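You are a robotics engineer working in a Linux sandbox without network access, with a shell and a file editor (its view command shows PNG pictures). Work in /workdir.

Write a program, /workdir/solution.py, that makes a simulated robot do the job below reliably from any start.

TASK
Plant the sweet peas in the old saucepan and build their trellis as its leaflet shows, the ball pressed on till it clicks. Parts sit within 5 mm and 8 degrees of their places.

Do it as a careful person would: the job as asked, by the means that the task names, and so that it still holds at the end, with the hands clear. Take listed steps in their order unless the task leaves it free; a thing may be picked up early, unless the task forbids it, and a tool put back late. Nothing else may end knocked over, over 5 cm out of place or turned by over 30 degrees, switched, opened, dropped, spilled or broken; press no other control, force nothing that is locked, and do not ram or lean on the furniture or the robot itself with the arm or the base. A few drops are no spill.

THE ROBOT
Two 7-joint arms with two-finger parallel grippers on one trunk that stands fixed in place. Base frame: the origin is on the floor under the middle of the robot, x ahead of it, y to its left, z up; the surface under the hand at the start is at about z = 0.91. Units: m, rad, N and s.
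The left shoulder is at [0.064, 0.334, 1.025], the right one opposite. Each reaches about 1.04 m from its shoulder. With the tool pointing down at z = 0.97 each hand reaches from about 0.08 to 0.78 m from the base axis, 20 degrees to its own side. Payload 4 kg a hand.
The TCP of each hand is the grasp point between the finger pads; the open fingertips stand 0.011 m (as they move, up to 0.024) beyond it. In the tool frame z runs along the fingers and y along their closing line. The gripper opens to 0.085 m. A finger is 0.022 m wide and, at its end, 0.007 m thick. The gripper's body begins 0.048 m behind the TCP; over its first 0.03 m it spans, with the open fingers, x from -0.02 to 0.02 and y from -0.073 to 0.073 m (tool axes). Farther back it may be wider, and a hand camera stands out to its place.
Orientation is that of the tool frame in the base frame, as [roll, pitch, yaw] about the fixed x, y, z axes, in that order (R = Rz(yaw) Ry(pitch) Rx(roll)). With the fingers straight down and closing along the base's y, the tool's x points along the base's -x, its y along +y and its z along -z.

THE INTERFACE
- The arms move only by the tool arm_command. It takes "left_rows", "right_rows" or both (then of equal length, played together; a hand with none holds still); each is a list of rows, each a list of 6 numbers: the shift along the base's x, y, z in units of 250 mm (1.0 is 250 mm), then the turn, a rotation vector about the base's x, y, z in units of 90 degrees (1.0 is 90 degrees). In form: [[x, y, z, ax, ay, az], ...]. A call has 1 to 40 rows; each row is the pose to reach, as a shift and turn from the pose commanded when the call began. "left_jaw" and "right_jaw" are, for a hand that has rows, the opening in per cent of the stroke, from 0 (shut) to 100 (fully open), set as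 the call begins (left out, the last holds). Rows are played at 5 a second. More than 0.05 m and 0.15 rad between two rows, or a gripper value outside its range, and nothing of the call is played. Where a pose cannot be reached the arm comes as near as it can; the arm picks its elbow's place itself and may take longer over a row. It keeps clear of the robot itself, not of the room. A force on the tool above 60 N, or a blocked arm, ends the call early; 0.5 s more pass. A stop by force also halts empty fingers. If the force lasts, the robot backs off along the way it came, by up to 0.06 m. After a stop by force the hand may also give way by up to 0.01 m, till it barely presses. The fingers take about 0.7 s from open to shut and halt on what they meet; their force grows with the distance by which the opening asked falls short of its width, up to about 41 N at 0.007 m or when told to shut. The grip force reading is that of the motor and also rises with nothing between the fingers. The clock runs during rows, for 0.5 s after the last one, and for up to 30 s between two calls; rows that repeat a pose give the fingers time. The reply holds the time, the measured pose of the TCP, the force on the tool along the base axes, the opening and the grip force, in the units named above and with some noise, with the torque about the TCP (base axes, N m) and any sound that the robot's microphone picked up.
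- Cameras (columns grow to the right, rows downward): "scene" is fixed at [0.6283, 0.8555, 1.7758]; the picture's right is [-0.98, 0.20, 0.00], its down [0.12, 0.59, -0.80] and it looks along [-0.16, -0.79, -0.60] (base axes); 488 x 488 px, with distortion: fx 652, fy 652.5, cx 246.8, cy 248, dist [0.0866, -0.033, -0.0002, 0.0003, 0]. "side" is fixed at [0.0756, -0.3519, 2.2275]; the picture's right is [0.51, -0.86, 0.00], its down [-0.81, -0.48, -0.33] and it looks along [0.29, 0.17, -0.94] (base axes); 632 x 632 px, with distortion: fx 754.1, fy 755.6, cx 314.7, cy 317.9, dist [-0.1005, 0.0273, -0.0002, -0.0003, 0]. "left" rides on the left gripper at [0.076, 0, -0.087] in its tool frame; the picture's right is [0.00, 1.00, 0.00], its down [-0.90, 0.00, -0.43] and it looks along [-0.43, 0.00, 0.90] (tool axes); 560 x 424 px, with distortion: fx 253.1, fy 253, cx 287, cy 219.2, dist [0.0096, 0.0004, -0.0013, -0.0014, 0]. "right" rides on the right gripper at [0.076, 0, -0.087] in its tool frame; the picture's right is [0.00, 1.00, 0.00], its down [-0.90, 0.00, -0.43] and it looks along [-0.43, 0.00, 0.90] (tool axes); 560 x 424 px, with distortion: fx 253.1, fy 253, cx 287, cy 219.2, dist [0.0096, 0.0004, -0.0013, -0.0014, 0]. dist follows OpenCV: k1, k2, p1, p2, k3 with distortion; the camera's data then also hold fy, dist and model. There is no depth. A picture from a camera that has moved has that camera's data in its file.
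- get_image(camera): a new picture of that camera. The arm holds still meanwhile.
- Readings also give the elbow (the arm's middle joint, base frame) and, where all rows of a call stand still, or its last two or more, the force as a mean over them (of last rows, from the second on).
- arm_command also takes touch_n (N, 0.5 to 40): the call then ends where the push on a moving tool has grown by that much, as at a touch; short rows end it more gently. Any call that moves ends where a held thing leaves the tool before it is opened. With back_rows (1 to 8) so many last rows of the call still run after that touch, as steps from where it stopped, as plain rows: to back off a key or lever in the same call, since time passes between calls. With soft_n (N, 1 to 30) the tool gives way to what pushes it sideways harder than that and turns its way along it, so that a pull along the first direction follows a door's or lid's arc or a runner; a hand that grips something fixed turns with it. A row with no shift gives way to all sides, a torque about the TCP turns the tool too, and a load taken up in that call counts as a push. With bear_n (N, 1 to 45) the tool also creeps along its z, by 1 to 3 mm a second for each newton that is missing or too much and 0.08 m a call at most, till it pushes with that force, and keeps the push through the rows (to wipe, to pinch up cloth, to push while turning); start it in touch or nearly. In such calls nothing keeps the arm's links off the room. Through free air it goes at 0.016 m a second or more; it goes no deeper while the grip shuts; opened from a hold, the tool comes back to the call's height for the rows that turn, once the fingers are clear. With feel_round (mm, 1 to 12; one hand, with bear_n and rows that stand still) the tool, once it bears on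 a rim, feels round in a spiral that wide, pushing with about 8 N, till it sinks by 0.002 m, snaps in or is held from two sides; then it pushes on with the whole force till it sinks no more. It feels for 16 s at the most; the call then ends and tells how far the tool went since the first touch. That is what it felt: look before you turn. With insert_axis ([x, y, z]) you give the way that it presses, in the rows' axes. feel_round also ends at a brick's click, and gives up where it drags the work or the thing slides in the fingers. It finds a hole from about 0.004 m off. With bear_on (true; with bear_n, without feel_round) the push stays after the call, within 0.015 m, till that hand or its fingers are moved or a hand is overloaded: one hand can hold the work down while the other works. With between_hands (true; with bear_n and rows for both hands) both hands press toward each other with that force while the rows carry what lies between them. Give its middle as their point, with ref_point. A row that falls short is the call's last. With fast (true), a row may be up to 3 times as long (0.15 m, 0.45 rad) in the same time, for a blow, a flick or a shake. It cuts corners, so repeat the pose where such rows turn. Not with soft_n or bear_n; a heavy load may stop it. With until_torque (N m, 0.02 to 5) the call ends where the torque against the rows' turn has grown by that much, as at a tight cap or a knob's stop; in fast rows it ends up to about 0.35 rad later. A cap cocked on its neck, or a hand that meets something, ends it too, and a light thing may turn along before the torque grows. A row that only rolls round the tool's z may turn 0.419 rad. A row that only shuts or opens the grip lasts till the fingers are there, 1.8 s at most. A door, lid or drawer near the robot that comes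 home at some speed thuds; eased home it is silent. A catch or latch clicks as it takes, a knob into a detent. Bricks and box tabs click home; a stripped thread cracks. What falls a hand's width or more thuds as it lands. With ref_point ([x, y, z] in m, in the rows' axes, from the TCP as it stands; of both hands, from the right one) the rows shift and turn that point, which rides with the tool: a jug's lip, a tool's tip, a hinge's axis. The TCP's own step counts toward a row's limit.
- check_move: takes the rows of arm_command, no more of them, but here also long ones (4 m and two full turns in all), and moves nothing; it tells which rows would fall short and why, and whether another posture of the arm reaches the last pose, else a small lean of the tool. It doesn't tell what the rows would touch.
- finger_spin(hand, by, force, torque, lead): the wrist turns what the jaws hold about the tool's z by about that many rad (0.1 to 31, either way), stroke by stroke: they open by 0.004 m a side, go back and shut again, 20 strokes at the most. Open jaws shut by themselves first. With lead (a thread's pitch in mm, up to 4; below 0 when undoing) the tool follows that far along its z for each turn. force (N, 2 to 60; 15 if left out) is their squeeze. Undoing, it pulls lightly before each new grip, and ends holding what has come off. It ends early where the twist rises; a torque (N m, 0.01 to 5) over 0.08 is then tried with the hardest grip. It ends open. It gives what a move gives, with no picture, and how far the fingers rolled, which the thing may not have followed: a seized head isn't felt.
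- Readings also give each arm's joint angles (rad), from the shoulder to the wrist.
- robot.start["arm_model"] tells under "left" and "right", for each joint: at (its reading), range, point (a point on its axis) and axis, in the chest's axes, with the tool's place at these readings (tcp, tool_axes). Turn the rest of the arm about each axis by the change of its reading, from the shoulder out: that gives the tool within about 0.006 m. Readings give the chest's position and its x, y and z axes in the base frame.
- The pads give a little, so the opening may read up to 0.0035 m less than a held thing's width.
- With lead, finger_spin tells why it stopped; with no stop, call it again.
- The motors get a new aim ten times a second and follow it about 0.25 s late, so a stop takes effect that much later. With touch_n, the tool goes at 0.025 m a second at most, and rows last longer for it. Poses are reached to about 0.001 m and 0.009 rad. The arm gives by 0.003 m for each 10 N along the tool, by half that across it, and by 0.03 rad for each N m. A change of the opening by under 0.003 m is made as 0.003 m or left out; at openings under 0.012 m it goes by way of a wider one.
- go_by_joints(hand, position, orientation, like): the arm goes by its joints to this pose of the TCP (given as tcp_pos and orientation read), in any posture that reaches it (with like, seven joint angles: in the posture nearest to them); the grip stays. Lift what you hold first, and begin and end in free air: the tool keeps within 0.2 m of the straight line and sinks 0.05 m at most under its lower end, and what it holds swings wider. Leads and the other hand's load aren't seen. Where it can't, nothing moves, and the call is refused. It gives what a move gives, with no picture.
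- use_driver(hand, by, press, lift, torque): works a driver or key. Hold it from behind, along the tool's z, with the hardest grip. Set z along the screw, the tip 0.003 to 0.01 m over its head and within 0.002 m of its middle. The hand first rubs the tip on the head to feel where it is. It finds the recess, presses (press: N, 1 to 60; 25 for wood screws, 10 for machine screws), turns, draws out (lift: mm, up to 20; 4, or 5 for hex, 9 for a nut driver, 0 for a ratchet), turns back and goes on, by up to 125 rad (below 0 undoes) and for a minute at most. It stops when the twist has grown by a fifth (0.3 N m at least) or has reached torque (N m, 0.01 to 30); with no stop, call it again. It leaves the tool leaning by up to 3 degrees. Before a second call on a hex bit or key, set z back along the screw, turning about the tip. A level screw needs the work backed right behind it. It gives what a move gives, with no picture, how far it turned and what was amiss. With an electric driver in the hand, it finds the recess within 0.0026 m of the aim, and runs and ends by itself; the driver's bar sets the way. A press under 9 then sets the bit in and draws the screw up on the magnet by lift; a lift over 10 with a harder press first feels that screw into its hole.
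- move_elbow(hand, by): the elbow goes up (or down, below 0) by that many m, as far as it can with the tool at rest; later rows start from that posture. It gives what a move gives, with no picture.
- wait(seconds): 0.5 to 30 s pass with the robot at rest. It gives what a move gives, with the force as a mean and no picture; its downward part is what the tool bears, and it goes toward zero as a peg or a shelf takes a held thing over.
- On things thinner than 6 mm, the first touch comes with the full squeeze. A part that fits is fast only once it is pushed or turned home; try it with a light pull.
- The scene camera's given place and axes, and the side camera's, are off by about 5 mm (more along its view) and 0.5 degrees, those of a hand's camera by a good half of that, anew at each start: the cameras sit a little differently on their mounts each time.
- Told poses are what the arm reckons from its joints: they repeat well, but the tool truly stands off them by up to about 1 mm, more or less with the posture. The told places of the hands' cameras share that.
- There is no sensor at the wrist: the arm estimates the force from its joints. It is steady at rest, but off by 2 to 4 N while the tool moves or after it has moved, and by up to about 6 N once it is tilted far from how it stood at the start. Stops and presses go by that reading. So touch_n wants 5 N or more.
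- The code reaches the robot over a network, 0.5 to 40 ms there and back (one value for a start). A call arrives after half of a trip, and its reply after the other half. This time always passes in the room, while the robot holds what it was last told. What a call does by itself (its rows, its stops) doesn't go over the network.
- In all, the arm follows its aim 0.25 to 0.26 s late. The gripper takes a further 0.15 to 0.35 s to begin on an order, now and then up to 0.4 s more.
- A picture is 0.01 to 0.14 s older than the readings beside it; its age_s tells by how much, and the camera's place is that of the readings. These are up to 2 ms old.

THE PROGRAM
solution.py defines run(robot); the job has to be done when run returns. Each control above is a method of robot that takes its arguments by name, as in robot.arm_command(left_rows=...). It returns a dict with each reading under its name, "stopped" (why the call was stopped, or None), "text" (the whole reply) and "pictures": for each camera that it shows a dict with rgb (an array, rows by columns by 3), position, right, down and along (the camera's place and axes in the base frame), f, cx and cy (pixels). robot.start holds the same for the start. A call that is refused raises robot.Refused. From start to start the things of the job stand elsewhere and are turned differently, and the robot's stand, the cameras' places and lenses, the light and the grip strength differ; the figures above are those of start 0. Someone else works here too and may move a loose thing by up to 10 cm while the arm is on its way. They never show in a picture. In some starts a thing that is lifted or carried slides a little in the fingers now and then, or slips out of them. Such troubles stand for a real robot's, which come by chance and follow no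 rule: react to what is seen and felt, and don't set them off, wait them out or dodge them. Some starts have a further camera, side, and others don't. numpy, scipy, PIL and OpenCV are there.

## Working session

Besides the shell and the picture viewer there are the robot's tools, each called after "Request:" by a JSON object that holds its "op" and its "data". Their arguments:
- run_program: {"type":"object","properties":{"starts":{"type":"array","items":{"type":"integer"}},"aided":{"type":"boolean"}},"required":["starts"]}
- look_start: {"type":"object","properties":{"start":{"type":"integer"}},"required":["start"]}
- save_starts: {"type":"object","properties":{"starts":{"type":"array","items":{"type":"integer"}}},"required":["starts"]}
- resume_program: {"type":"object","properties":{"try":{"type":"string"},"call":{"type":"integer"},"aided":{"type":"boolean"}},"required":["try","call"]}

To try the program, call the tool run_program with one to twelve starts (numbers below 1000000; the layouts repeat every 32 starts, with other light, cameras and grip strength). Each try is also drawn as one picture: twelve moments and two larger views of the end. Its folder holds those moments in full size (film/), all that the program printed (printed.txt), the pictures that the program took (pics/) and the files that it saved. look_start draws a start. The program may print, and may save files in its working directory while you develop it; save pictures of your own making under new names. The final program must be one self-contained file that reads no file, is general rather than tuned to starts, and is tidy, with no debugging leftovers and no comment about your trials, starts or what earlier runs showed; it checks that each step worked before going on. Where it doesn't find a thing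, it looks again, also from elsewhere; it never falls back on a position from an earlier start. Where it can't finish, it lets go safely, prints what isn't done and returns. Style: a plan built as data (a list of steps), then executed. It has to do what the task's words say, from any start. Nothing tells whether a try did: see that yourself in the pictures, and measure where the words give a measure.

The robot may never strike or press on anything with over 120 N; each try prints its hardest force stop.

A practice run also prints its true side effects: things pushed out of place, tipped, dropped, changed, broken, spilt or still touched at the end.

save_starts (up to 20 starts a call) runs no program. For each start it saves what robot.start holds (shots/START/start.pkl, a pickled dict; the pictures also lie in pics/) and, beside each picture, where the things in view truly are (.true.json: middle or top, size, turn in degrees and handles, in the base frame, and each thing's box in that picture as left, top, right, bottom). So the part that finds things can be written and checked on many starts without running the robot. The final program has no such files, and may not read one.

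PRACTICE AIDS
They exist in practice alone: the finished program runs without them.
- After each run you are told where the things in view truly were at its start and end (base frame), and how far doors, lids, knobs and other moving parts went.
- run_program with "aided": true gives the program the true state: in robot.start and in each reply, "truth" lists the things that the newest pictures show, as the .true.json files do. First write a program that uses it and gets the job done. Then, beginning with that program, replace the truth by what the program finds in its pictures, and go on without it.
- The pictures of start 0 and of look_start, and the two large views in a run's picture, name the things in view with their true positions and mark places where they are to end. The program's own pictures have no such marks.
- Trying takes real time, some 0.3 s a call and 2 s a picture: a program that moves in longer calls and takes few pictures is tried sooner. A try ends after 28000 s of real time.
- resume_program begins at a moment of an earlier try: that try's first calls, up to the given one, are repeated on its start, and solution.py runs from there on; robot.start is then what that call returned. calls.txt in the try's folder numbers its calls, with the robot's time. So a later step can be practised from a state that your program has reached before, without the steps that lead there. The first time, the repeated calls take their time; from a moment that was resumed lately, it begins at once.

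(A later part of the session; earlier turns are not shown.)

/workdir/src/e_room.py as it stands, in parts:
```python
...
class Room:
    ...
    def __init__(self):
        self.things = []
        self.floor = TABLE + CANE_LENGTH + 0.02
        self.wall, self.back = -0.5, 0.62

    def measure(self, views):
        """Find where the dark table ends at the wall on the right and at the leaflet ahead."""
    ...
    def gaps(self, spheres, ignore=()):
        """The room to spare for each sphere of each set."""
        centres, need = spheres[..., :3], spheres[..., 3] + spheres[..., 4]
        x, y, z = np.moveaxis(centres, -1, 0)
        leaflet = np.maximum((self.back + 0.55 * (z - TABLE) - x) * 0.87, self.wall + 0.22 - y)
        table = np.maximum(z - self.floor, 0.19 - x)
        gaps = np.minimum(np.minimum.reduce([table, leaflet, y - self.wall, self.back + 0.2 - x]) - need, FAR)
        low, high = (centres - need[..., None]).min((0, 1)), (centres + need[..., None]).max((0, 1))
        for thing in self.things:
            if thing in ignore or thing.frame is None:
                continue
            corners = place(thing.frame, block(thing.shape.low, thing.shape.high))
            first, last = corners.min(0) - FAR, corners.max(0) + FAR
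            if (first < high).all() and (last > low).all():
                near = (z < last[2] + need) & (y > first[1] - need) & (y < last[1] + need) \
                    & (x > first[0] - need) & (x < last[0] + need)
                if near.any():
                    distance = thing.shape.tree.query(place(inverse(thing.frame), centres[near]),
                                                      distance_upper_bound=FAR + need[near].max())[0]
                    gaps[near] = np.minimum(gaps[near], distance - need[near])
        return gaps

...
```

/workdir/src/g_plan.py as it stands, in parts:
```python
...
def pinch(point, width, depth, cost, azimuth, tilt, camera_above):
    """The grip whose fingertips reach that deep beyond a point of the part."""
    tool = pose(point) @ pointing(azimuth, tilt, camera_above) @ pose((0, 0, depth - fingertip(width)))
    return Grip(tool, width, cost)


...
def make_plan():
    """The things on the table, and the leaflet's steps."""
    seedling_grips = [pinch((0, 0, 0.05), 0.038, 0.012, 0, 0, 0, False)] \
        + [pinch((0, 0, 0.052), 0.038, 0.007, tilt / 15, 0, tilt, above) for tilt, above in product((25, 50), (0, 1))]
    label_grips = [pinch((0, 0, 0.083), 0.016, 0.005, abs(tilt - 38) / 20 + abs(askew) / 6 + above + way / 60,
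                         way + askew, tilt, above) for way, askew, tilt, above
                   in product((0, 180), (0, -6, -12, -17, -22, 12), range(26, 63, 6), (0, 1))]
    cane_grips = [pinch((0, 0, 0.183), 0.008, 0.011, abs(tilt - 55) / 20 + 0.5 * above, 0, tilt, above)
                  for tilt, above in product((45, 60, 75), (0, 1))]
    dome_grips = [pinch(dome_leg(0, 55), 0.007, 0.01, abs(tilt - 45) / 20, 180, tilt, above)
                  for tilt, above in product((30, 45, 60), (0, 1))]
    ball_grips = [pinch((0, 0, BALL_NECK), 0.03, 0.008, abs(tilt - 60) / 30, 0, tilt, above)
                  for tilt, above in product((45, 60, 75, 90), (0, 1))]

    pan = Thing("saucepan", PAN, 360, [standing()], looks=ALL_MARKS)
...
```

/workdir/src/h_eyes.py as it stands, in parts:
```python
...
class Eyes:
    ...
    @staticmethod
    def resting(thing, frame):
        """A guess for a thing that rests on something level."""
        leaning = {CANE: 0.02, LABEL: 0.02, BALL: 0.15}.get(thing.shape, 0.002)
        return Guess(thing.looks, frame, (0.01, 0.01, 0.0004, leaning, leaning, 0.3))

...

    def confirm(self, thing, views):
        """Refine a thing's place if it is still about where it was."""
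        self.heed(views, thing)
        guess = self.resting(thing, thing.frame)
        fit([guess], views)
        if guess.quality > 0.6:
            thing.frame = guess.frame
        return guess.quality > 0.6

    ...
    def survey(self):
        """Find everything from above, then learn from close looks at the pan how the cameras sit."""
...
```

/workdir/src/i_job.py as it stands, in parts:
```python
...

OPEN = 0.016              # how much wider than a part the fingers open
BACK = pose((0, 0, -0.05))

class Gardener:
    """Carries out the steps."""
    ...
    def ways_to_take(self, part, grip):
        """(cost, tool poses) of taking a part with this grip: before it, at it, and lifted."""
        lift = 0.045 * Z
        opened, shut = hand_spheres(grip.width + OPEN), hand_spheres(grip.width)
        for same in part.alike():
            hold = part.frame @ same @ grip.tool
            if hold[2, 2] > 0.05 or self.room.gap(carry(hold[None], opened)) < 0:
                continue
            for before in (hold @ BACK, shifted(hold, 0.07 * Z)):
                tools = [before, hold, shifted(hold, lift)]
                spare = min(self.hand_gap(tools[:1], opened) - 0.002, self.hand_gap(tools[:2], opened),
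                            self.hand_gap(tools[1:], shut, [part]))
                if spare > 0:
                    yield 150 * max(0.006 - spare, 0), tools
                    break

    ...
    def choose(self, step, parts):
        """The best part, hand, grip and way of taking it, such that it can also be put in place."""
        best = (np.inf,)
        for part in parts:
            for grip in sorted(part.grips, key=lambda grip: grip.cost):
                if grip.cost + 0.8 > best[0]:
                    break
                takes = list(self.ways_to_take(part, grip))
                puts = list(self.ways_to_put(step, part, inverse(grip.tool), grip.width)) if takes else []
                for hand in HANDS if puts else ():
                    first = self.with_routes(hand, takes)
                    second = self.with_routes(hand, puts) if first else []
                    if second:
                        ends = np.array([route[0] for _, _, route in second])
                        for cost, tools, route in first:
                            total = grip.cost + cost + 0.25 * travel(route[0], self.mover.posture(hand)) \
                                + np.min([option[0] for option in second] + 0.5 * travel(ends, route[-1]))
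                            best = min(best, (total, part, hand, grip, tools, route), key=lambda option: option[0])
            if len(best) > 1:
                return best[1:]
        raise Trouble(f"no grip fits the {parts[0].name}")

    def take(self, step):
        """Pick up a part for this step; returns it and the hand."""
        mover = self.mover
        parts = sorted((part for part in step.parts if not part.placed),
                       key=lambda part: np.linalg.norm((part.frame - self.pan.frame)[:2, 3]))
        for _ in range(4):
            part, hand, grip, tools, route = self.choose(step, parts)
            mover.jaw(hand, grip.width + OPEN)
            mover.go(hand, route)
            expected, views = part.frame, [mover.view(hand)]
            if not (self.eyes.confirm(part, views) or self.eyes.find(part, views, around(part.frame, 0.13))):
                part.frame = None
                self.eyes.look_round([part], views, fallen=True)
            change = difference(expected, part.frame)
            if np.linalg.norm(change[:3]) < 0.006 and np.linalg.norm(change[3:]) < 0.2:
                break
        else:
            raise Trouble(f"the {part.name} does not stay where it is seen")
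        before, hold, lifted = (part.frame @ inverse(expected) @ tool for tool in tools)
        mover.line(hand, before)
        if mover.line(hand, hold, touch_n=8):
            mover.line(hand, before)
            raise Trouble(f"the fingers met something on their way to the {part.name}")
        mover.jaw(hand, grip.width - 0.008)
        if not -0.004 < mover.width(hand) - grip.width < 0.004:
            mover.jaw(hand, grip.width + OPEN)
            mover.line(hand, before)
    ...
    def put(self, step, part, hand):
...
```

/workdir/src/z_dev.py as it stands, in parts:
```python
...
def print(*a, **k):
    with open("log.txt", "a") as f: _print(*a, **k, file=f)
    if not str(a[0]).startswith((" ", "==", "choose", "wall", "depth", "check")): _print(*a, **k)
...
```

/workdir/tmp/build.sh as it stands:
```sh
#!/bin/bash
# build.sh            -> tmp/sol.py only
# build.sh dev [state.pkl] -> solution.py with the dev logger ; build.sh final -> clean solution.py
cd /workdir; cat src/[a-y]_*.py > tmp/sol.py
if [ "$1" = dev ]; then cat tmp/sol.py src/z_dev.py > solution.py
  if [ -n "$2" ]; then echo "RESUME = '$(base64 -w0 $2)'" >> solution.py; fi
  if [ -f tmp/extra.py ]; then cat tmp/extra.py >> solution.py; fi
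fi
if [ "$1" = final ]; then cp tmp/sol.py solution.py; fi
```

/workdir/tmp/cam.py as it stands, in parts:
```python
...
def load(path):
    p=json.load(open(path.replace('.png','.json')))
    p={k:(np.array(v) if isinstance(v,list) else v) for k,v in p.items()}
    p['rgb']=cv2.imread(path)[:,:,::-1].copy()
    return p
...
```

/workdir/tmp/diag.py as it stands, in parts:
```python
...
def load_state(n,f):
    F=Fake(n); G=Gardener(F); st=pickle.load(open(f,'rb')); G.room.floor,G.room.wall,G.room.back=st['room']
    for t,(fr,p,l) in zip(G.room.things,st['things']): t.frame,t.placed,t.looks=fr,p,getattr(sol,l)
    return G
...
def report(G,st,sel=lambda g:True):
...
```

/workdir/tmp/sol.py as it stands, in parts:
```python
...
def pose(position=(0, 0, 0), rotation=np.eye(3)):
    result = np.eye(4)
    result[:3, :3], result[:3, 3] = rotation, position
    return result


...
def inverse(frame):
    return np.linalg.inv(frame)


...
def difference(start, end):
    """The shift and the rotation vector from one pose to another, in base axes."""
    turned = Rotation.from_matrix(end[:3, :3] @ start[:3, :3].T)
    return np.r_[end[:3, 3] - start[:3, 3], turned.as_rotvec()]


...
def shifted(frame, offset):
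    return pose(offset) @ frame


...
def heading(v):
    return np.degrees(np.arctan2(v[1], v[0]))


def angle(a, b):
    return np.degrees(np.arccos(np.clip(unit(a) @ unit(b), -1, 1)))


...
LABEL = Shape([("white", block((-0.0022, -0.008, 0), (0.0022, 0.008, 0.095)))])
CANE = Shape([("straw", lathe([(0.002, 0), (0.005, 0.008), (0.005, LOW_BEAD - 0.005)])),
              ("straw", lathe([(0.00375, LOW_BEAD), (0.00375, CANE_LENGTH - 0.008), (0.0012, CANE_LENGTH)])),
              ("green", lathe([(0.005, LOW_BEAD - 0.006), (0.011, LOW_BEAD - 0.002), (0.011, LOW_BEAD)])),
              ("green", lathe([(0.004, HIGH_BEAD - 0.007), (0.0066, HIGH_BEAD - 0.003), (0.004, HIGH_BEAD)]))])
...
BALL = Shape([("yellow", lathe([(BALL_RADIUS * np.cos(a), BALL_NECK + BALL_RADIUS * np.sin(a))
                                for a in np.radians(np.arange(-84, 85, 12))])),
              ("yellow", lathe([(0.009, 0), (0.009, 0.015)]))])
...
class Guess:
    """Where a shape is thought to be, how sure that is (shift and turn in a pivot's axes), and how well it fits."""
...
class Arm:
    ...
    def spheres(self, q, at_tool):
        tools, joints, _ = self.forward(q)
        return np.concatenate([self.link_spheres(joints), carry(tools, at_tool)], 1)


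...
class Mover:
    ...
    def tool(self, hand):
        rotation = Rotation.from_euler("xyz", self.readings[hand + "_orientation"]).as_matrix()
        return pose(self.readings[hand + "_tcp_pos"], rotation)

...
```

```bash
cd /workdir; cat tmp/fake.py tmp/diag.py tmp/t4.py tmp/show.py tmp/mont.py tmp/truth.py; ls runs/006_start0 runs/008_start0; cat runs/008_start0/log.txt | tail -40
```

```text
"""kinematics-only dry run with truth as vision"""
import sys,time,traceback
import sol
from dev import *
class Refused(Exception): pass
class Fake:
    Refused=Refused
    def __init__(s,n):
        s.start=cam.start(n); s.r=dict(s.start); s.arms={h:Arm(s.start,h) for h in HANDS}; s.t=0; s.n=0; s.grip=None
    def set(s,h,q):
        T=s.arms[h].forward(q[None])[0][0]; s.r[h+'_joint angles']=list(q); s.r[h+'_tcp_pos']=T[:3,3]; s.r[h+'_orientation']=Rotation.from_matrix(T[:3,:3]).as_euler('xyz'); s.r['stopped']=None; s.n+=1
        return dict(s.r)
    def go_by_joints(s,hand,position,orientation,like):
        s.t+=0.7+3*np.abs(np.array(like)-s.r[hand+'_joint angles']).max(); return s.set(hand,np.array(like))
    def arm_command(s,**k):
        h='left' if 'left_rows' in k else 'right'; q=np.array(s.r[h+'_joint angles']); T=s.arms[h].forward(q[None])[0][0]
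        if h+'_jaw' in k: s.r[h+'_width']=k[h+'_jaw']*0.00085+(0.007 if s.grip else 0)
        for r in k[h+'_rows']:
            r=np.array(r)*np.repeat([0.25,np.pi/2],3); G=pose(T[:3,3]+r[:3],twist(r)[:3,:3]@T[:3,:3]); q2,ok=s.arms[h].follow(q[None],G); q=q2[0]; s.t+=0.2
            if not ok[0] or s.arms[h].slack(q)<0: print('   !! line unreachable',h,s.arms[h].slack(q)); break
        s.t+=0.5
        return s.set(h,q)
NAMES={'old red saucepan':'saucepan','cane rack':'rack','beaded cane':'cane','sweet pea label':'label','blue trellis hoop':'blue','white trellis hoop':'white','green trellis dome':'dome','yellow ball finial':'ball','sweet pea seedling':'seedling'}
def setup(n):
    F=Fake(n); G=Gardener(F); T=true_frames(truth(n)); G.room.measure(start_views(n))
    fr={NAMES[k]:v for k,v in T.items() if k in NAMES}
    if 'ball' in fr:
        t=[t for t in truth(n) if 'ball' in t['name']][0]; fr['ball']=[pose(t['centre'])@turn(Z,t['yaw'])@turn(Y,90)@pose((0,0,-0.0197))]
    def find(thing,*a,**k):
        if thing.frame is None:
            l=fr.get(thing.name.split()[0])
            if l: thing.frame=l.pop()
            else: G.room.things.remove(thing); [st.parts.remove(thing) for st in G.steps if thing in st.parts]; print('  no truth for',thing.name)
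        return True
    G.eyes.find=find; G.eyes.confirm=lambda *a:True; G.eyes.heed=lambda *a:None
    class V: hand='left'; told=np.eye(4)
    G.mover.view=lambda h:V(); sol.fit=lambda *a,**k:{h:np.eye(4) for h in HANDS}; G.room.measure=lambda v:None
    G.check=lambda step,part,hand:None
    jaw=G.mover.jaw
    def j(h,w):
        F.grip=w<G.mover.width(h)-0.015 and abs(G.mover.width(h)-OPEN-0.008-w)<0.002 or w<0.002; return jaw(h,w)
    G.mover.jaw=j
    line=G.mover.line
    def l(h,goal,**k):
        if k.get('touch_n')==6 and k['speed']==0.02 and not G.cur.drop: goal=shifted(goal,0.02*Z)
        if k.get('touch_n',0)>20: return
        return line(h,goal,**k)
    G.mover.line=l
    return F,G
if __name__=='__main__':
  sol.print=lambda *a:None if a[0]=='depth' else print('   ',*a)
  for n in map(int,sys.argv[1:]):
    t0=time.time(); F,G=setup(n); print(f'== {n} wall {G.room.wall:.3f} back {G.room.back:.3f}')
    try:
        G.eyes.survey(); print(f'survey cpu {time.time()-t0:.1f} sim {F.t:.0f} calls {F.n}')
        for st in G.steps:
            t0=time.time(); s0=F.t; n0=F.n; G.cur=st
            if not [p for p in st.parts if not p.placed]: continue
            part,hand=G.take(st); t1=time.time(); tz=inverse(G.in_tool)[:3,:3]; a0=heading(G.mover.tool(hand)[:3,2]); G.put(st,part,hand); o=G.mover.tool(other(hand)); e=place(o,CAMERA)-G.entry(st)[:3,3]
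            print(f'{part.name:11s}{hand:6s} tilt {angle(tz[:,2],-Z):.0f} above {int(tz[2,0]>0)} az {a0:.0f}->{heading(G.mover.tool(hand)[:3,2]):.0f} obs az {heading(e):.0f} el {90-angle(e,Z):.0f} d {np.linalg.norm(e):.2f} cpu {t1-t0:.1f}+{time.time()-t1:.1f} sim {F.t-s0:.0f} calls {F.n-n0}')
    except Trouble as e: print('TROUBLE',e,traceback.format_exc().splitlines()[-6:-3])
from fake import *
from t3 import why
import pickle
def load_state(n,f):
    F=Fake(n); G=Gardener(F); st=pickle.load(open(f,'rb')); G.room.floor,G.room.wall,G.room.back=st['room']
    for t,(fr,p,l) in zip(G.room.things,st['things']): t.frame,t.placed,t.looks=fr,p,getattr(sol,l)
    return G
def truth_state(n,k):
    F,G=setup(n); G.room.floor=TABLE
    for t in list(G.room.things): G.eyes.find(t)
    for st in G.steps[:k]:
        p=[p for p in st.parts if not p.placed]
        if p: p[0].placed=True; p[0].frame=G.pan.frame@st.seat
    return G
def report(G,st,sel=lambda g:True):
    part=[p for p in st.parts if not p.placed][0]; print(part.name,part.frame[:3,3],heading(part.frame[:3,0]).round())
    for g in filter(sel,part.grips):
        tz=g.tool[:3,:3]; takes=list(G.ways_to_take(part,g)); puts=list(G.ways_to_put(st,part,inverse(g.tool),g.width))
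        op=hand_spheres(g.width+OPEN); line=f'az {heading(tz[:,2]):.0f} tilt {angle(tz[:,2],-Z):.0f} a{int(tz[2,0]>0)} takes {len(takes)} {[len(G.with_routes(x,takes)) for x in HANDS]} puts {len(puts)} {[len(G.with_routes(x,puts)) for x in HANDS]}'
        if not takes:
            h=max([part.frame@s@g.tool for s in part.alike()],key=lambda h:G.room.gap(carry(h[None],op))[0]+0.01*h[0,2])
            line+=f' | hold {why(G,carry(h[None],op))} | back {why(G,carry((h@BACK)[None],op))} | up {why(G,carry(shifted(h,0.045*Z)[None],hand_spheres(g.width)))}'
        print(line)
if __name__=='__main__':
    G=load_state(0,'../runs/006_start0/state_108.pkl')
    report(G,G.steps[3],lambda g:g.tool[2,0]<0 and abs(heading(g.tool[:3,2])+19)<4 and 40<angle(g.tool[:3,2],-Z)<60)
from diag import *
for n in map(int,sys.argv[1:]):
    G=truth_state(n,3); w=G.room.wall; G.room.wall=round(w/0.05)*0.05
    st=G.steps[3]; part=st.parts[0]; res=[]
    for az,tilt,(h,dep),above in product((0,-6,-12,-17,-22,-28,-34),(26,32,38,44,50,56,62,70,78),((0.083,0.004),),(0,1)):
        g=pinch((0,0,h),0.016,dep,0,az,tilt,above); hold=part.frame@g.tool; tools=[hold@pose((0,0,-0.04)),hold,shifted(hold,0.042*Z)]
        a=G.hand_gap(tools[:2],hand_spheres(0.030)); b=G.hand_gap(tools[1:],hand_spheres(0.016),[part])
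        if min(a,b)<-0.006: continue
        for hand in HANDS:
          r,sp=G.mover.routes(hand,tools,-0.01); arm=G.mover.arms[hand]
          if len(r):
            k=sp.argmax(); L=G.room.gap(arm.link_spheres(arm.forward(r[k])[1])).min()
            res.append((min(a,b,L),f'{hand[0]}{az}/{tilt}{"a" if above else ""}: {a*1000:.0f},{b*1000:.0f},{L*1000:.0f}'))
    res.sort(reverse=True); print(n,f'{w:.3f} gap {part.frame[1,3]-G.room.wall:.3f} x {part.frame[0,3]:.2f}',heading(part.frame[:3,0]).round(),len([r for r in res if r[0]>0]),' | '.join([r[1] for r in res if r[1][0]=='r'][:3]),' || ',' | '.join([r[1] for r in res if r[1][0]=='l'][:2]))
"""show.py RUN TAGGLOB... : overlays of saved fits"""
import glob,pickle,sys
from dev import *
import sol
from types import SimpleNamespace as NS
def pic_file(run,n,h):
    l=[f for f in sorted(glob.glob(f'{run}/pics/*.png')) if '/000_' not in f]
    if '005_' in run: n=[1,2,6,8,10,12,14,17,20,22,25,28,32].index(n)+1
    assert h in l[n-1],(n,h,l[n-1])
    return [l[n-1]]
def load_fit(f,run=None):
    d=pickle.load(open(f,'rb')); run=run or f.rsplit('/',1)[0]; V=[]
    if not glob.glob(run+'/pics'): run=run.rsplit('/',1)[0]
    for n,h,frame,free in d['views']:
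        v=View(cam.load(pic_file(run,n,h)[0]),h,np.eye(4),np.array([[0,0,-5,0.01,0]])); v.frame=frame; v.free=np.unpackbits(free).reshape(v.free.shape).astype(np.float32); v.number=n; V.append(v)
    d['views']=V; d['shapes']=[getattr(sol,b[0]) for b in d['before']]
    d['known']=[NS(name=n,shape=getattr(sol,s),frame=fr) for n,s,fr in d['things'] if fr is not None and not any(np.allclose(fr,b[1]) for b in d['before'])]
    for v in V: v.heed(d['known'])
    return d
def fitpic(v,items,size=620):
    im=draw(v,items,3,True); k=size/max(im.shape[:2]); im=cv2.resize(im,None,fx=k,fy=k,interpolation=cv2.INTER_AREA if k<1 else cv2.INTER_CUBIC)
    if v.frame[2,1]<0: im=cv2.rotate(im,cv2.ROTATE_180)
    cv2.putText(im,f'{v.number}{v.hand[0]}',(5,18),0,0.6,(0,255,255),2); return im
if __name__=='__main__':
    run=glob.glob(f'/workdir/runs/{sys.argv[1]}*')[0]; ims=[]
    for t in sys.argv[2:]:
        for f in sorted(glob.glob(f'{run}/**/fit_{t}*.pkl',recursive=True)):
            d=load_fit(f); ims+=[fitpic(v,list(zip(d['shapes'],d['after'])),460) for v in d['views']]
    mont.mont(ims,4 if len(ims)>3 else len(ims))
import cv2,glob,numpy as np,sys
def g(im,gm=0.6): return (255*(im/255.)**gm).astype(np.uint8)
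def mont(ims,cols,out='/workdir/tmp/a.png'):
    h=max(i.shape[0] for i in ims); w=max(i.shape[1] for i in ims)
    ims=[cv2.copyMakeBorder(i,0,h-i.shape[0],0,w-i.shape[1],cv2.BORDER_CONSTANT) for i in ims]
    while len(ims)%cols: ims.append(np.zeros_like(ims[0]))
    cv2.imwrite(out,np.vstack([np.hstack(ims[i:i+cols]) for i in range(0,len(ims),cols)]))
if __name__=='__main__':
    run=sys.argv[1]; cols=int(sys.argv[2]); sc=float(sys.argv[3])
    ims=[]
    for n in sys.argv[4:]:
        for f in sorted(glob.glob(f'/workdir/runs/{run}*/pics/{n}*.png')):
            im=g(cv2.imread(f))
            if 'left' in f or 'right' in f: im=cv2.rotate(im,cv2.ROTATE_180)
            im=cv2.resize(im,None,fx=sc,fy=sc,interpolation=cv2.INTER_CUBIC if sc>1 else cv2.INTER_AREA)
            cv2.putText(im,f.split('/')[-1][:-4],(5,18),0,0.6,(0,255,255),2)
            ims.append(im)
    mont(ims,cols)
import json,glob,os
def truth(s):
    out={}
    for f in glob.glob(f'/workdir/shots/{s}/pics/*.true.json'):
        for t in json.load(open(f))['things']:
            out[(t['name'],tuple(t['centre']))]=t
    return sorted(out.values(),key=lambda t:(t['name'],t['centre'][1]))
if __name__=='__main__':
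    import collections
    by=collections.defaultdict(list)
    for s in sorted(int(x) for x in os.listdir('/workdir/shots')):
        for t in truth(s): by[t['name']].append((s,t))
    for n,l in by.items():
        print(n,l[0][1]['size'],l[0][1]['foot_top_z'], set(tuple(t['size']) for s,t in l), set(tuple(t['foot_top_z']) for s,t in l))
        print('  ',' | '.join(f"{s}:{t['centre'][0]:.3f},{t['centre'][1]:.3f},{t['yaw']:.0f}" for s,t in l))
runs/006_start0:
calls.txt
film
film.png
fit_008_find_racked_0.pkl
fit_008_find_racked_1.pkl
fit_008_find_racked_2.pkl
fit_008_find_racked_3.pkl
fit_008_find_racked_4.pkl
fit_008_find_racked_5.pkl
fit_008_find_racked_6.pkl
fit_008_find_racked_7.pkl
fit_008_find_racked_8.pkl
fit_008_find_racked_9.pkl
fit_008_find_sleeves_10.pkl
fit_008_find_sleeves_11.pkl
fit_008_find_sleeves_12.pkl
fit_008_find_sleeves_13.pkl
fit_008_find_sleeves_14.pkl
fit_008_find_sleeves_15.pkl
fit_008_find_sleeves_16.pkl
fit_008_find_sleeves_17.pkl
fit_008_find_sleeves_18.pkl
fit_008_find_sleeves_19.pkl
fit_008_find_sleeves_20.pkl
fit_008_find_sleeves_21.pkl
fit_008_find_sleeves_22.pkl
fit_008_find_sleeves_23.pkl
fit_008_find_sleeves_24.pkl
fit_008_find_sleeves_25.pkl
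fit_008_find_sleeves_26.pkl
fit_008_find_sleeves_27.pkl
fit_008_find_sleeves_28.pkl
fit_008_find_sleeves_29.pkl
fit_008_find_sleeves_30.pkl
fit_008_find_sleeves_31.pkl
fit_008_find_sleeves_32.pkl
fit_008_find_sleeves_33.pkl
fit_008_find_sleeves_34.pkl
fit_008_find_sleeves_35.pkl
fit_008_find_sleeves_36.pkl
fit_008_find_sleeves_37.pkl
fit_008_find_sleeves_38.pkl
fit_008_find_sleeves_39.pkl
fit_028_survey_40.pkl
fit_032_confirm_41.pkl
fit_042_measure_42.pkl
fit_045_measure_43.pkl
fit_054_check_44.pkl
fit_057_confirm_45.pkl
fit_067_measure_46.pkl
fit_070_measure_47.pkl
fit_073_measure_48.pkl
fit_082_check_49.pkl
fit_086_confirm_50.pkl
fit_096_measure_51.pkl
fit_099_measure_52.pkl
fit_108_check_53.pkl
pics
printed.txt
solution.py
state_108.pkl
state_28.pkl
state_54.pkl
state_82.pkl

runs/008_start0:
calls.txt
film
film.png
fit_114_confirm_0.pkl
log.txt
pics
printed.txt
solution.py
choose label right tilt 50 az -17 above 0 at [ 0.4865 -0.4402  0.9151]
  #109 t172 r arm jaw=38 p[ 0.46   -0.1036  1.0769] F[-1.3 -0.1 -0.4] w0.0317 g0  
  fit 114_confirm_0: LABEL [3.1 0.6 0.0|0.1 0.0 3.1] 80/93
  #115 t182 r arm  p[ 0.4335 -0.4357  1.0426] F[-7.9 15.7 -0.9] w0.0317 g1  
  #116 t182 r arm touch=8 p[ 0.4343 -0.4365  1.0421] F[-1.   1.  -0.3] w0.0317 g0 stopped in row 1 (right hand): TOUCH 
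  #117 t183 r arm  p[ 0.4346 -0.435   1.042 ] F[-6.4 14.7  1. ] w0.0317 g0  
Traceback (most recent call last):
  File "solution.py", line 1484, in run
    try: _run(Spy(robot))
         ~~~~^^^^^^^^^^^^
  File "solution.py", line 1378, in run
    Gardener(robot).work()
    ~~~~~~~~~~~~~~~~~~~~^^
  File "solution.py", line 1489, in work
    for step in s.steps[:4]: s.put(step, *s.take(step))
                                          ~~~~~~^^^^^^
  File "solution.py", line 1278, in take
    raise Trouble(f"the fingers met something on their way to the {part.name}")
<run_path>.Trouble: the fingers met something on their way to the label
```

View /workdir/start0/pics/000_scene.png

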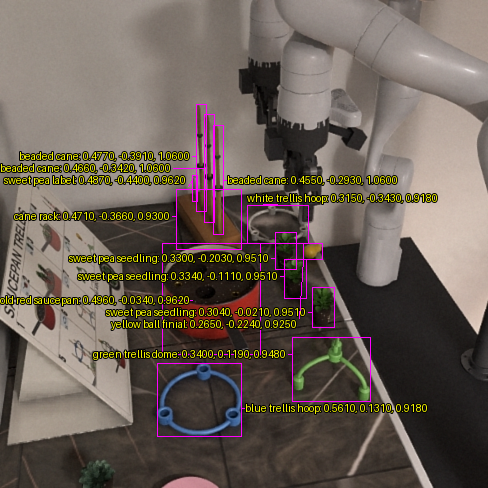

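```bash
cd /workdir; python - <<'E'
import re
def sub(f,a,b):
    s=open(f).read(); assert a in s,(f,a); open(f,'w').write(s.replace(a,b))
sub('src/g_plan.py','''    label_grips = [pinch((0, 0, 0.083), 0.016, 0.005, abs(tilt - 38) / 20 + abs(askew) / 6 + above + way / 60,
                         way + askew, tilt, above) for way, askew, tilt, above
                   in product((0, 180), (0, -6, -12, -17, -22, 12), range(26, 63, 6), (0, 1))]''',
'''    label_grips = [pinch((0, 0, 0.083), 0.016, 0.004, abs(tilt - 45) / 40 + abs(askew) / 15 + way / 60,
                         way + askew, tilt, above) for way, askew, tilt, above
                   in product((0, 180), (0, -6, -12, -17, -22, -28, -34), (32, 38, 44, 50, 56, 62, 70, 78), (0, 1))]''')
sub('src/i_job.py','OPEN = 0.016 ','OPEN = 0.014 ')
sub('src/i_job.py','BACK = pose((0, 0, -0.05))','BACK = pose((0, 0, -0.045))')
sub('src/i_job.py','lift = 0.045 * Z','lift = 0.042 * Z')
sub('src/i_job.py','''            change = difference(expected, part.frame)
            if np.linalg.norm(change[:3]) < 0.006 and np.linalg.norm(change[3:]) < 0.2:
                break''','''            change = difference(tools[1], part.frame @ inverse(expected) @ tools[1])
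            if np.linalg.norm(change[:3]) < 0.005 and np.linalg.norm(change[3:]) < 0.15:
                break''')
sub('src/i_job.py','(part.frame @ inverse(expected) @ tool for tool in tools)','(shifted(tool, change[:3]) for tool in tools)')
sub('src/i_job.py','''            if not (self.eyes.confirm(part, views) or self.eyes.find''','''            if not (self.eyes.confirm(part, views, 0.001) or self.eyes.find''')
sub('src/h_eyes.py','''    def resting(thing, frame):
        """A guess for a thing that rests on something level."""
        leaning = {CANE: 0.02, LABEL: 0.02, BALL: 0.15}.get(thing.shape, 0.002)
        return Guess(thing.looks, frame, (0.01, 0.01, 0.0004, leaning, leaning, 0.3))''','''    def resting(thing, frame, doubt=0.01):
        """A guess for a thing that rests on something level."""
        leaning = {CANE: 0.02, LABEL: 0.01, BALL: 0.15}.get(thing.shape, 0.002)
        turning = 0.03 if thing.shape is LABEL and frame[2, 2] > 0.9 else 0.3
        return Guess(thing.looks, frame, (doubt, doubt, 0.0004, leaning, leaning, turning))''')
sub('src/h_eyes.py','def confirm(self, thing, views):','def confirm(self, thing, views, doubt=0.01):')
sub('src/h_eyes.py','guess = self.resting(thing, thing.frame)\n','guess = self.resting(thing, thing.frame, doubt)\n')
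import pickle
st=pickle.load(open('runs/006_start0/state_108.pkl','rb')); print(st['room']); st['room']=(st['room'][0],-0.499,st['room'][2]); pickle.dump(st,open('runs/006_start0/state_108.pkl','wb'))
E
cat > tmp/extra.py <<'E'
def work(s):
    s.eyes.survey()
    for step in s.steps[:2]: s.put(step, *s.take(step))
Gardener.work = work
E
bash tmp/build.sh dev runs/006_start0/state_108.pkl; cd tmp; cat > t6.py <<'E'
from diag import *
G=load_state(0,'../runs/006_start0/state_108.pkl'); t0=time.time()
part,hand,grip,tools,route=G.choose(G.steps[3],G.steps[3].parts); tz=grip.tool[:3,:3]
print(hand,angle(tz[:,2],-Z),heading(tz[:,2]),tz[2,0]>0,time.time()-t0,route[0])
E
python t6.py
```

```text
(0.91, np.float64(-0.5140000000000001), np.float64(0.6680000000000001))Traceback (most recent call last):
  File "/workdir/tmp/t6.py", line 3, in <module>
    part,hand,grip,tools,route=G.choose(G.steps[3],G.steps[3].parts); tz=grip.tool[:3,:3]
                               ~~~~~~~~^^^^^^^^^^^^^^^^^^^^^^^^^^^^^
  File "/workdir/tmp/sol.py", line 1255, in choose
    raise Trouble(f"no grip fits the {parts[0].name}")
sol.Trouble: no grip fits the label
```

```bash
cd /workdir/tmp; cat > t6.py <<'E'
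from diag import *
G=load_state(0,'../runs/006_start0/state_108.pkl'); t0=time.time()
print(G.steps[3].parts[0].frame)
report(G,G.steps[3],lambda g:g.tool[0,2]>0 and heading(g.tool[:3,2])<-20 and 45<angle(g.tool[:3,2],-Z))
E
python t6.py | cut -c1-200; cat t3.py | head -20
```

```text
[[ 0.9687 -0.2482  0.0022  0.4865]
 [ 0.2482  0.9687 -0.004  -0.4402]
 [-0.0011  0.0044  1.      0.9151]
 [ 0.      0.      0.      1.    ]]
label [ 0.4865 -0.4402  0.9151] 14.0
az -22 tilt 50 a0 takes 0 [0, 0] puts 1 [34, 28] | hold -5.0 room #82 r0.0085 | back -0.5 room #82 r0.0085 | up -3.1 room #82 r0.0085
az -22 tilt 50 a1 takes 0 [0, 0] puts 1 [34, 28] | hold -5.0 room #184 r0.0085 | back -0.5 room #184 r0.0085 | up -3.1 room #184 r0.0085
az -22 tilt 56 a0 takes 0 [0, 0] puts 1 [32, 18] | hold -4.1 room #82 r0.0085 | back 0.7 room #82 r0.0085 | up -2.2 room #82 r0.0085
az -22 tilt 56 a1 takes 0 [0, 0] puts 1 [32, 18] | hold -4.1 room #184 r0.0085 | back 0.7 room #184 r0.0085 | up -2.2 room #184 r0.0085
az -22 tilt 62 a0 takes 0 [0, 0] puts 1 [0, 0] | hold -3.4 room #82 r0.0085 | back 1.8 room #82 r0.0085 | up -1.5 room #82 r0.0085
az -22 tilt 62 a1 takes 0 [0, 0] puts 1 [0, 0] | hold -3.4 room #184 r0.0085 | back 1.8 room #184 r0.0085 | up -1.5 room #184 r0.0085
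az -22 tilt 70 a0 takes 0 [0, 0] puts 1 [0, 0] | hold -2.5 room #82 r0.0085 | back 3.0 room #82 r0.0085 | up -0.7 room #82 r0.0085
az -22 tilt 70 a1 takes 0 [0, 0] puts 1 [0, 0] | hold -2.5 room #184 r0.0085 | back 3.0 room #184 r0.0085 | up -0.7 room #184 r0.0085
az -22 tilt 78 a0 takes 0 [0, 0] puts 1 [0, 0] | hold -1.9 room #82 r0.0085 | back 3.9 room #82 r0.0085 | up -0.1 room #82 r0.0085
az -22 tilt 78 a1 takes 0 [0, 0] puts 1 [0, 0] | hold -1.9 room #184 r0.0085 | back 3.9 room #184 r0.0085 | up -0.1 room #184 r0.0085
az -28 tilt 50 a0 takes 0 [0, 0] puts 1 [36, 18] | hold -2.9 cane 3 #156 r0.0085 | back 11.1 room #82 r0.0085 | up 2.7 cane 3 #156 r0.0085
az -28 tilt 50 a1 takes 0 [0, 0] puts 1 [36, 18] | hold -2.9 cane 3 #100 r0.0085 | back 11.1 room #184 r0.0085 | up 2.7 cane 3 #100 r0.0085
az -28 tilt 56 a0 takes 0 [0, 0] puts 1 [34, 16] | hold 0.3 cane 3 #156 r0.0085 | back 13.2 room #82 r0.0085 | up 3.3 cane 3 #179 r0.0085
az -28 tilt 56 a1 takes 0 [0, 0] puts 1 [34, 16] | hold 0.3 cane 3 #100 r0.0085 | back 13.2 room #184 r0.0085 | up 3.3 cane 3 #77 r0.0085
az -28 tilt 62 a0 takes 1 [0, 0] puts 1 [0, 0]
az -28 tilt 62 a1 takes 1 [0, 0] puts 1 [0, 0]
az -28 tilt 70 a0 takes 1 [22, 0] puts 1 [0, 0]
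az -28 tilt 70 a1 takes 1 [22, 0] puts 1 [0, 0]
az -28 tilt 78 a0 takes 1 [22, 0] puts 1 [0, 0]
az -28 tilt 78 a1 takes 1 [22, 0] puts 1 [0, 0]
az -34 tilt 50 a0 takes 0 [0, 0] puts 1 [36, 20] | hold -8.2 cane 3 #156 r0.0085 | back 10.3 cane 3 #147 r0.0062 | up -1.8 cane 3 #156 r0.0085
az -34 tilt 50 a1 takes 0 [0, 0] puts 1 [36, 20] | hold -8.2 cane 3 #100 r0.0085 | back 10.3 cane 3 #91 r0.0062 | up -1.8 cane 3 #100 r0.0085
az -34 tilt 56 a0 takes 0 [0, 0] puts 1 [30, 16] | hold -4.9 cane 3 #156 r0.0085 | back 12.4 cane 3 #147 r0.0062 | up -1.9 cane 3 #179 r0.0085
az -34 tilt 56 a1 takes 0 [0, 0] puts 1 [30, 16] | hold -4.9 cane 3 #100 r0.0085 | back 12.4 cane 3 #91 r0.0062 | up -1.9 cane 3 #77 r0.0085
az -34 tilt 62 a0 takes 0 [0, 0] puts 1 [36, 16] | hold -1.8 cane 3 #156 r0.0085 | back 14.6 cane 3 #147 r0.0062 | up -1.1 cane 3 #156 r0.0085
az -34 tilt 62 a1 takes 0 [0, 0] puts 1 [36, 16] | hold -1.8 cane 3 #100 r0.0085 | back 14.6 cane 3 #91 r0.0062 | up -1.1 cane 3 #100 r0.0085
az -34 tilt 70 a0 takes 0 [0, 0] puts 1 [0, 0] | hold 1.5 cane 3 #156 r0.0085 | back 17.3 cane 3 #147 r0.0062 | up -2.0 cane 3 #156 r0.0085
az -34 tilt 70 a1 takes 0 [0, 0] puts 1 [0, 0] | hold 1.5 cane 3 #100 r0.0085 | back 17.3 cane 3 #91 r0.0062 | up -2.0 cane 3 #100 r0.0085
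az -34 tilt 78 a0 takes 1 [24, 0] puts 1 [0, 0]
az -34 tilt 78 a1 takes 1 [24, 0] puts 1 [0, 0]
from fake import *
def why(G,sp):
    g=G.room.gaps(sp); i=np.unravel_index(g.argmin(),g.shape); s=sp[i][None,None]
    who=[t.name for t in G.room.things if t.frame is not None and G.room.gaps(s,[t])[0,0]>g[i]+1e-9] or ['room']
    return f'{g[i]*1000:.1f} {who[0]} #{i[1]} r{s[0,0,3]:.4f}'
if __name__=='__main__':
  for n in map(int,sys.argv[2:]):
    F,G=setup(n); G.room.floor=TABLE
    for t in list(G.room.things): G.eyes.find(t)
    k=int(sys.argv[1])
    for st in G.steps[:k]:
        p=[p for p in st.parts if not p.placed]
        if p: p[0].placed=True; p[0].frame=G.pan.frame@st.seat
    st=G.steps[k]; part=[p for p in st.parts if not p.placed][0]; print(n,part.frame[:3,3],heading(part.frame[:3,0]))
    for g in part.grips:
        tz=g.tool[:3,:3]; takes=list(G.ways_to_take(part,g)); puts=list(G.ways_to_put(st,part,inverse(g.tool),g.width))
        op=hand_spheres(g.width+OPEN)
        holds=[part.frame@s@g.tool for s in part.alike()]; h=max(holds,key=lambda h:G.room.gap(carry(h[None],op))[0]+0.01*h[0,2])
        seats=[shifted(G.entry(st)@s@g.tool,(st.drop-st.entry)*Z) for s in part.alike()]; e=max(seats,key=lambda h:G.room.gap(carry(h[None],op))[0]+0.01*h[0,2])
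        print(f'az {heading(tz[:,2]):.0f} tilt {angle(tz[:,2],-Z):.0f} above {int(tz[2,0]>0)} takes {len(takes)}',[len(G.with_routes(x,takes)) for x in HANDS],f'puts {len(puts)}',[len(G.with_routes(x,puts)) for x in HANDS],'| hold',why(G,carry(h[None],op)),'| back',why(G,carry((h@BACK)[None],op)),'| seat',why(G,carry(e[None],hand_spheres(g.width+OPEN/2))))
```

```bash
cd /workdir; cat > tmp/ed.py <<'E'
def sub(f,a,b):
    f='/workdir/src/'+f; s=open(f).read(); assert s.count(a)==1,(f,s.count(a),a); open(f,'w').write(s.replace(a,b))
E
cd tmp; python - <<'E'
from ed import sub
sub('g_plan.py','(0, -6, -12, -17, -22, -28, -34), (32, 38, 44, 50, 56, 62, 70, 78), (0, 1))]','range(0, -35, -5), range(32, 69, 6), (0, 1))]')
sub('g_plan.py','0.016, 0.004, abs(tilt - 45)','0.016, 0.003, abs(tilt - 45)')
E
bash build.sh dev runs/006_start0/state_108.pkl; cat > t6.py <<'E'
from diag import *
G=load_state(0,'../runs/006_start0/state_108.pkl'); t0=time.time()
report(G,G.steps[3],lambda g:g.tool[0,2]>0 and -32<heading(g.tool[:3,2])<-22 and 45<angle(g.tool[:3,2],-Z))
part,hand,grip,tools,route=G.choose(G.steps[3],G.steps[3].parts); tz=grip.tool[:3,:3]
print(hand,angle(tz[:,2],-Z),heading(tz[:,2]),tz[2,0]>0,time.time()-t0,route[0])
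E
python t6.py 2>&1| cut -c1-200
```

```text
label [ 0.4865 -0.4402  0.9151] 14.0
az -25 tilt 50 a0 takes 0 [0, 0] puts 1 [34, 20] | hold -0.9 room #82 r0.0085 | back 5.4 room #82 r0.0085 | up 0.8 room #82 r0.0085
az -25 tilt 50 a1 takes 0 [0, 0] puts 1 [34, 20] | hold -0.9 room #184 r0.0085 | back 5.4 room #184 r0.0085 | up 0.8 room #184 r0.0085
az -25 tilt 56 a0 takes 1 [0, 0] puts 1 [34, 14]
az -25 tilt 56 a1 takes 1 [0, 0] puts 1 [34, 14]
az -25 tilt 62 a0 takes 1 [0, 0] puts 1 [0, 0]
az -25 tilt 62 a1 takes 1 [0, 0] puts 1 [0, 0]
az -25 tilt 68 a0 takes 1 [0, 0] puts 1 [0, 0]
az -25 tilt 68 a1 takes 1 [0, 0] puts 1 [0, 0]
az -30 tilt 50 a0 takes 0 [0, 0] puts 1 [38, 20] | hold -4.0 cane 3 #156 r0.0085 | back 13.8 cane 3 #147 r0.0062 | up 1.5 cane 3 #156 r0.0085
az -30 tilt 50 a1 takes 0 [0, 0] puts 1 [38, 20] | hold -4.0 cane 3 #100 r0.0085 | back 13.8 cane 3 #91 r0.0062 | up 1.5 cane 3 #100 r0.0085
az -30 tilt 56 a0 takes 0 [0, 0] puts 1 [34, 14] | hold -0.7 cane 3 #156 r0.0085 | back 16.1 cane 3 #147 r0.0062 | up 2.4 cane 3 #179 r0.0085
az -30 tilt 56 a1 takes 0 [0, 0] puts 1 [34, 14] | hold -0.7 cane 3 #100 r0.0085 | back 16.1 cane 3 #91 r0.0062 | up 2.4 cane 3 #77 r0.0085
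az -30 tilt 62 a0 takes 0 [0, 0] puts 1 [34, 14] | hold 2.6 cane 3 #156 r0.0085 | back 18.6 cane 3 #147 r0.0062 | up 2.2 cane 3 #156 r0.0085
az -30 tilt 62 a1 takes 0 [0, 0] puts 1 [34, 14] | hold 2.6 cane 3 #100 r0.0085 | back 18.6 cane 3 #91 r0.0062 | up 2.2 cane 3 #100 r0.0085
az -30 tilt 68 a0 takes 1 [24, 0] puts 1 [0, 0]
az -30 tilt 68 a1 takes 1 [24, 0] puts 1 [0, 0]
Traceback (most recent call last):
  File "/workdir/tmp/t6.py", line 4, in <module>
    part,hand,grip,tools,route=G.choose(G.steps[3],G.steps[3].parts); tz=grip.tool[:3,:3]
                               ~~~~~~~~^^^^^^^^^^^^^^^^^^^^^^^^^^^^^
  File "/workdir/tmp/sol.py", line 1255, in choose
    raise Trouble(f"no grip fits the {parts[0].name}")
sol.Trouble: no grip fits the label
```

```bash
cd /workdir/tmp; python - <<'E'
from ed import sub
sub('e_room.py',"        self.wall, self.back = -0.5, 0.62\n","        self.wall, self.back = -0.5, 0.62\n        self.leeway = 0.0          # how much of the room to keep is given up where a part stands in a tight spot\n")
sub('e_room.py',"spheres[..., :3], spheres[..., 3] + spheres[..., 4]\n        x, y, z","spheres[..., :3], spheres[..., 3] + spheres[..., 4] - self.leeway\n        x, y, z")
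sub('i_job.py',"        for part in parts:\n            for grip in sorted","        for self.room.leeway, part in product((0.0, 0.002), parts):\n            for grip in sorted")
E
bash build.sh dev runs/006_start0/state_108.pkl; python t6.py 2>&1| cut -c1-200 | tail -1
```

```text
right 50.0 -25.0 True 2.3579940795898438 [ 0.1263 -0.2539  0.4     2.4689  0.0591  0.0414  0.0626]
```

Request:
{"op": "resume_program", "data": {"try": "006_start0", "call": 108, "aided": true}}

```text
start 0: the program ran to its end; ended at 202 s after 13 calls; force stops 0; side effects: st label is still touched; picture: runs/009_start0/film.png
truly, at the start (base frame, m): old red saucepan middle [0.496, -0.034, 0.962], turned -85.0 degrees; white trellis hoop middle [0.315, -0.343, 0.918], turned 177.0 degrees; sweet pea seedling middle [0.304, -0.021, 0.951], turned -93.0 degrees; blue trellis hoop middle [0.561, 0.131, 0.918], turned -73.0 degrees; sweet pea seedling middle [0.334, -0.111, 0.951], turned -55.0 degrees; beaded cane middle [0.477, -0.391, 1.06], turned -77.0 degrees; sweet pea label middle [0.487, -0.44, 0.962], turned -78.0 degrees; sweet pea seedling middle [0.33, -0.203, 0.951], turned -175.0 degrees; beaded cane middle [0.466, -0.342, 1.06], turned -77.0 degrees; beaded cane middle [0.455, -0.293, 1.06], turned -77.0 degrees; green trellis dome middle [0.34, 0.119, 0.948], turned -83.0 degrees; yellow ball finial middle [0.265, -0.224, 0.925], turned -154.0 degrees; cane rack middle [0.471, -0.366, 0.93], turned -78.0 degrees
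truly, at the end (base frame, m): old red saucepan middle [0.496, -0.034, 0.962], turned -85.0 degrees; white trellis hoop middle [0.315, -0.343, 0.918], turned 177.0 degrees; sweet pea seedling middle [0.462, -0.104, 0.991], turned -124.0 degrees; blue trellis hoop middle [0.561, 0.131, 0.918], turned -73.0 degrees; sweet pea seedling middle [0.518, -0.063, 0.991], turned -73.0 degrees; beaded cane middle [0.477, -0.391, 1.06], turned -77.0 degrees; sweet pea label middle [0.487, -0.441, 1.005], turned -77.0 degrees; sweet pea seedling middle [0.526, -0.132, 0.991], turned -171.0 degrees; beaded cane middle [0.466, -0.342, 1.06], turned -77.0 degrees; beaded cane middle [0.455, -0.293, 1.06], turned -77.0 degrees; green trellis dome middle [0.34, 0.119, 0.948], turned -83.0 degrees; yellow ball finial middle [0.265, -0.224, 0.925], turned -154.0 degrees; cane rack middle [0.471, -0.366, 0.93], turned -78.0 degrees; small pink saucer middle [0.602, 0.33, 0.919], turned -90.0 degrees
Traceback (most recent call last):
  File "solution.py", line 1486, in run
    try: _run(Spy(robot))
         ~~~~^^^^^^^^^^^^
  File "solution.py", line 1380, in run
    Gardener(robot).work()
    ~~~~~~~~~~~~~~~~~~~~^^
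  File "solution.py", line 1491, in work
    for step in s.steps[:2]: s.put(step, *s.take(step))
                             ~~~~~^^^^^^^^^^^^^^^^^^^^^
  File "solution.py", line 1458, in new
    out = old(s, *a, **k); after(s, a, out); return out
  File "solution.py", line 1338, in put
    mover.go(hand, route)
    ~~~~~~~~^^^^^^^^^^^^^
  File "solution.py", line 879, in go
    raise Trouble(f"no free way for the {hand} arm")
<run_path>.Trouble: no free way for the right arm
```

```bash
cd /workdir; cat runs/009_start0/log.txt | head -20; tail -3 runs/009_start0/calls.txt | cut -c1-300; cd tmp; python mont.py 009 3 1 ''; ls ../runs/009_start0/pics ../runs/009_start0/film
```

```text
choose label right tilt 50 az -25 above 0 at [ 0.4865 -0.4402  0.9151]
  #109 t173 r arm jaw=35 p[ 0.46   -0.1036  1.077 ] F[-1.3 -0.1 -0.5] w0.0294 g0  
  fit 115_confirm_0: LABEL [0.1 0.0 -0.0|-0.2 0.0 0.1] 59/96
  #117 t191 r arm touch=8 p[ 0.4709 -0.4363  1.0115] F[-0.2 -1.2 -2.7] w0.0294 g0  
  #118 t192 r arm jaw=9 p[ 0.4709 -0.4361  1.0116] F[-0.4 -1.4 -2.5] w0.0166 g33  
Traceback (most recent call last):
  File "solution.py", line 1486, in run
    try: _run(Spy(robot))
         ~~~~^^^^^^^^^^^^
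  File "solution.py", line 1380, in run
    Gardener(robot).work()
    ~~~~~~~~~~~~~~~~~~~~^^
  File "solution.py", line 1491, in work
    for step in s.steps[:2]: s.put(step, *s.take(step))
                             ~~~~~^^^^^^^^^^^^^^^^^^^^^
  File "solution.py", line 1458, in new
    out = old(s, *a, **k); after(s, a, out); return out
  File "solution.py", line 1338, in put
    mover.go(hand, route)
    ~~~~~~~~^^^^^^^^^^^^^
119 194.1 s arm_command
120 196.8 s go_by_joints
121 202.4 s go_by_joints
../runs/009_start0/film:
00_170s.png
01_170s.png
02_180s.png
03_180s.png
04_180s.png
05_191s.png
06_191s.png
07_202s.png
08_202s.png
09_202s.png
10_202s.png
11_202s.png

../runs/009_start0/pics:
132_right.json
132_right.png
140_right.json
140_right.png
```

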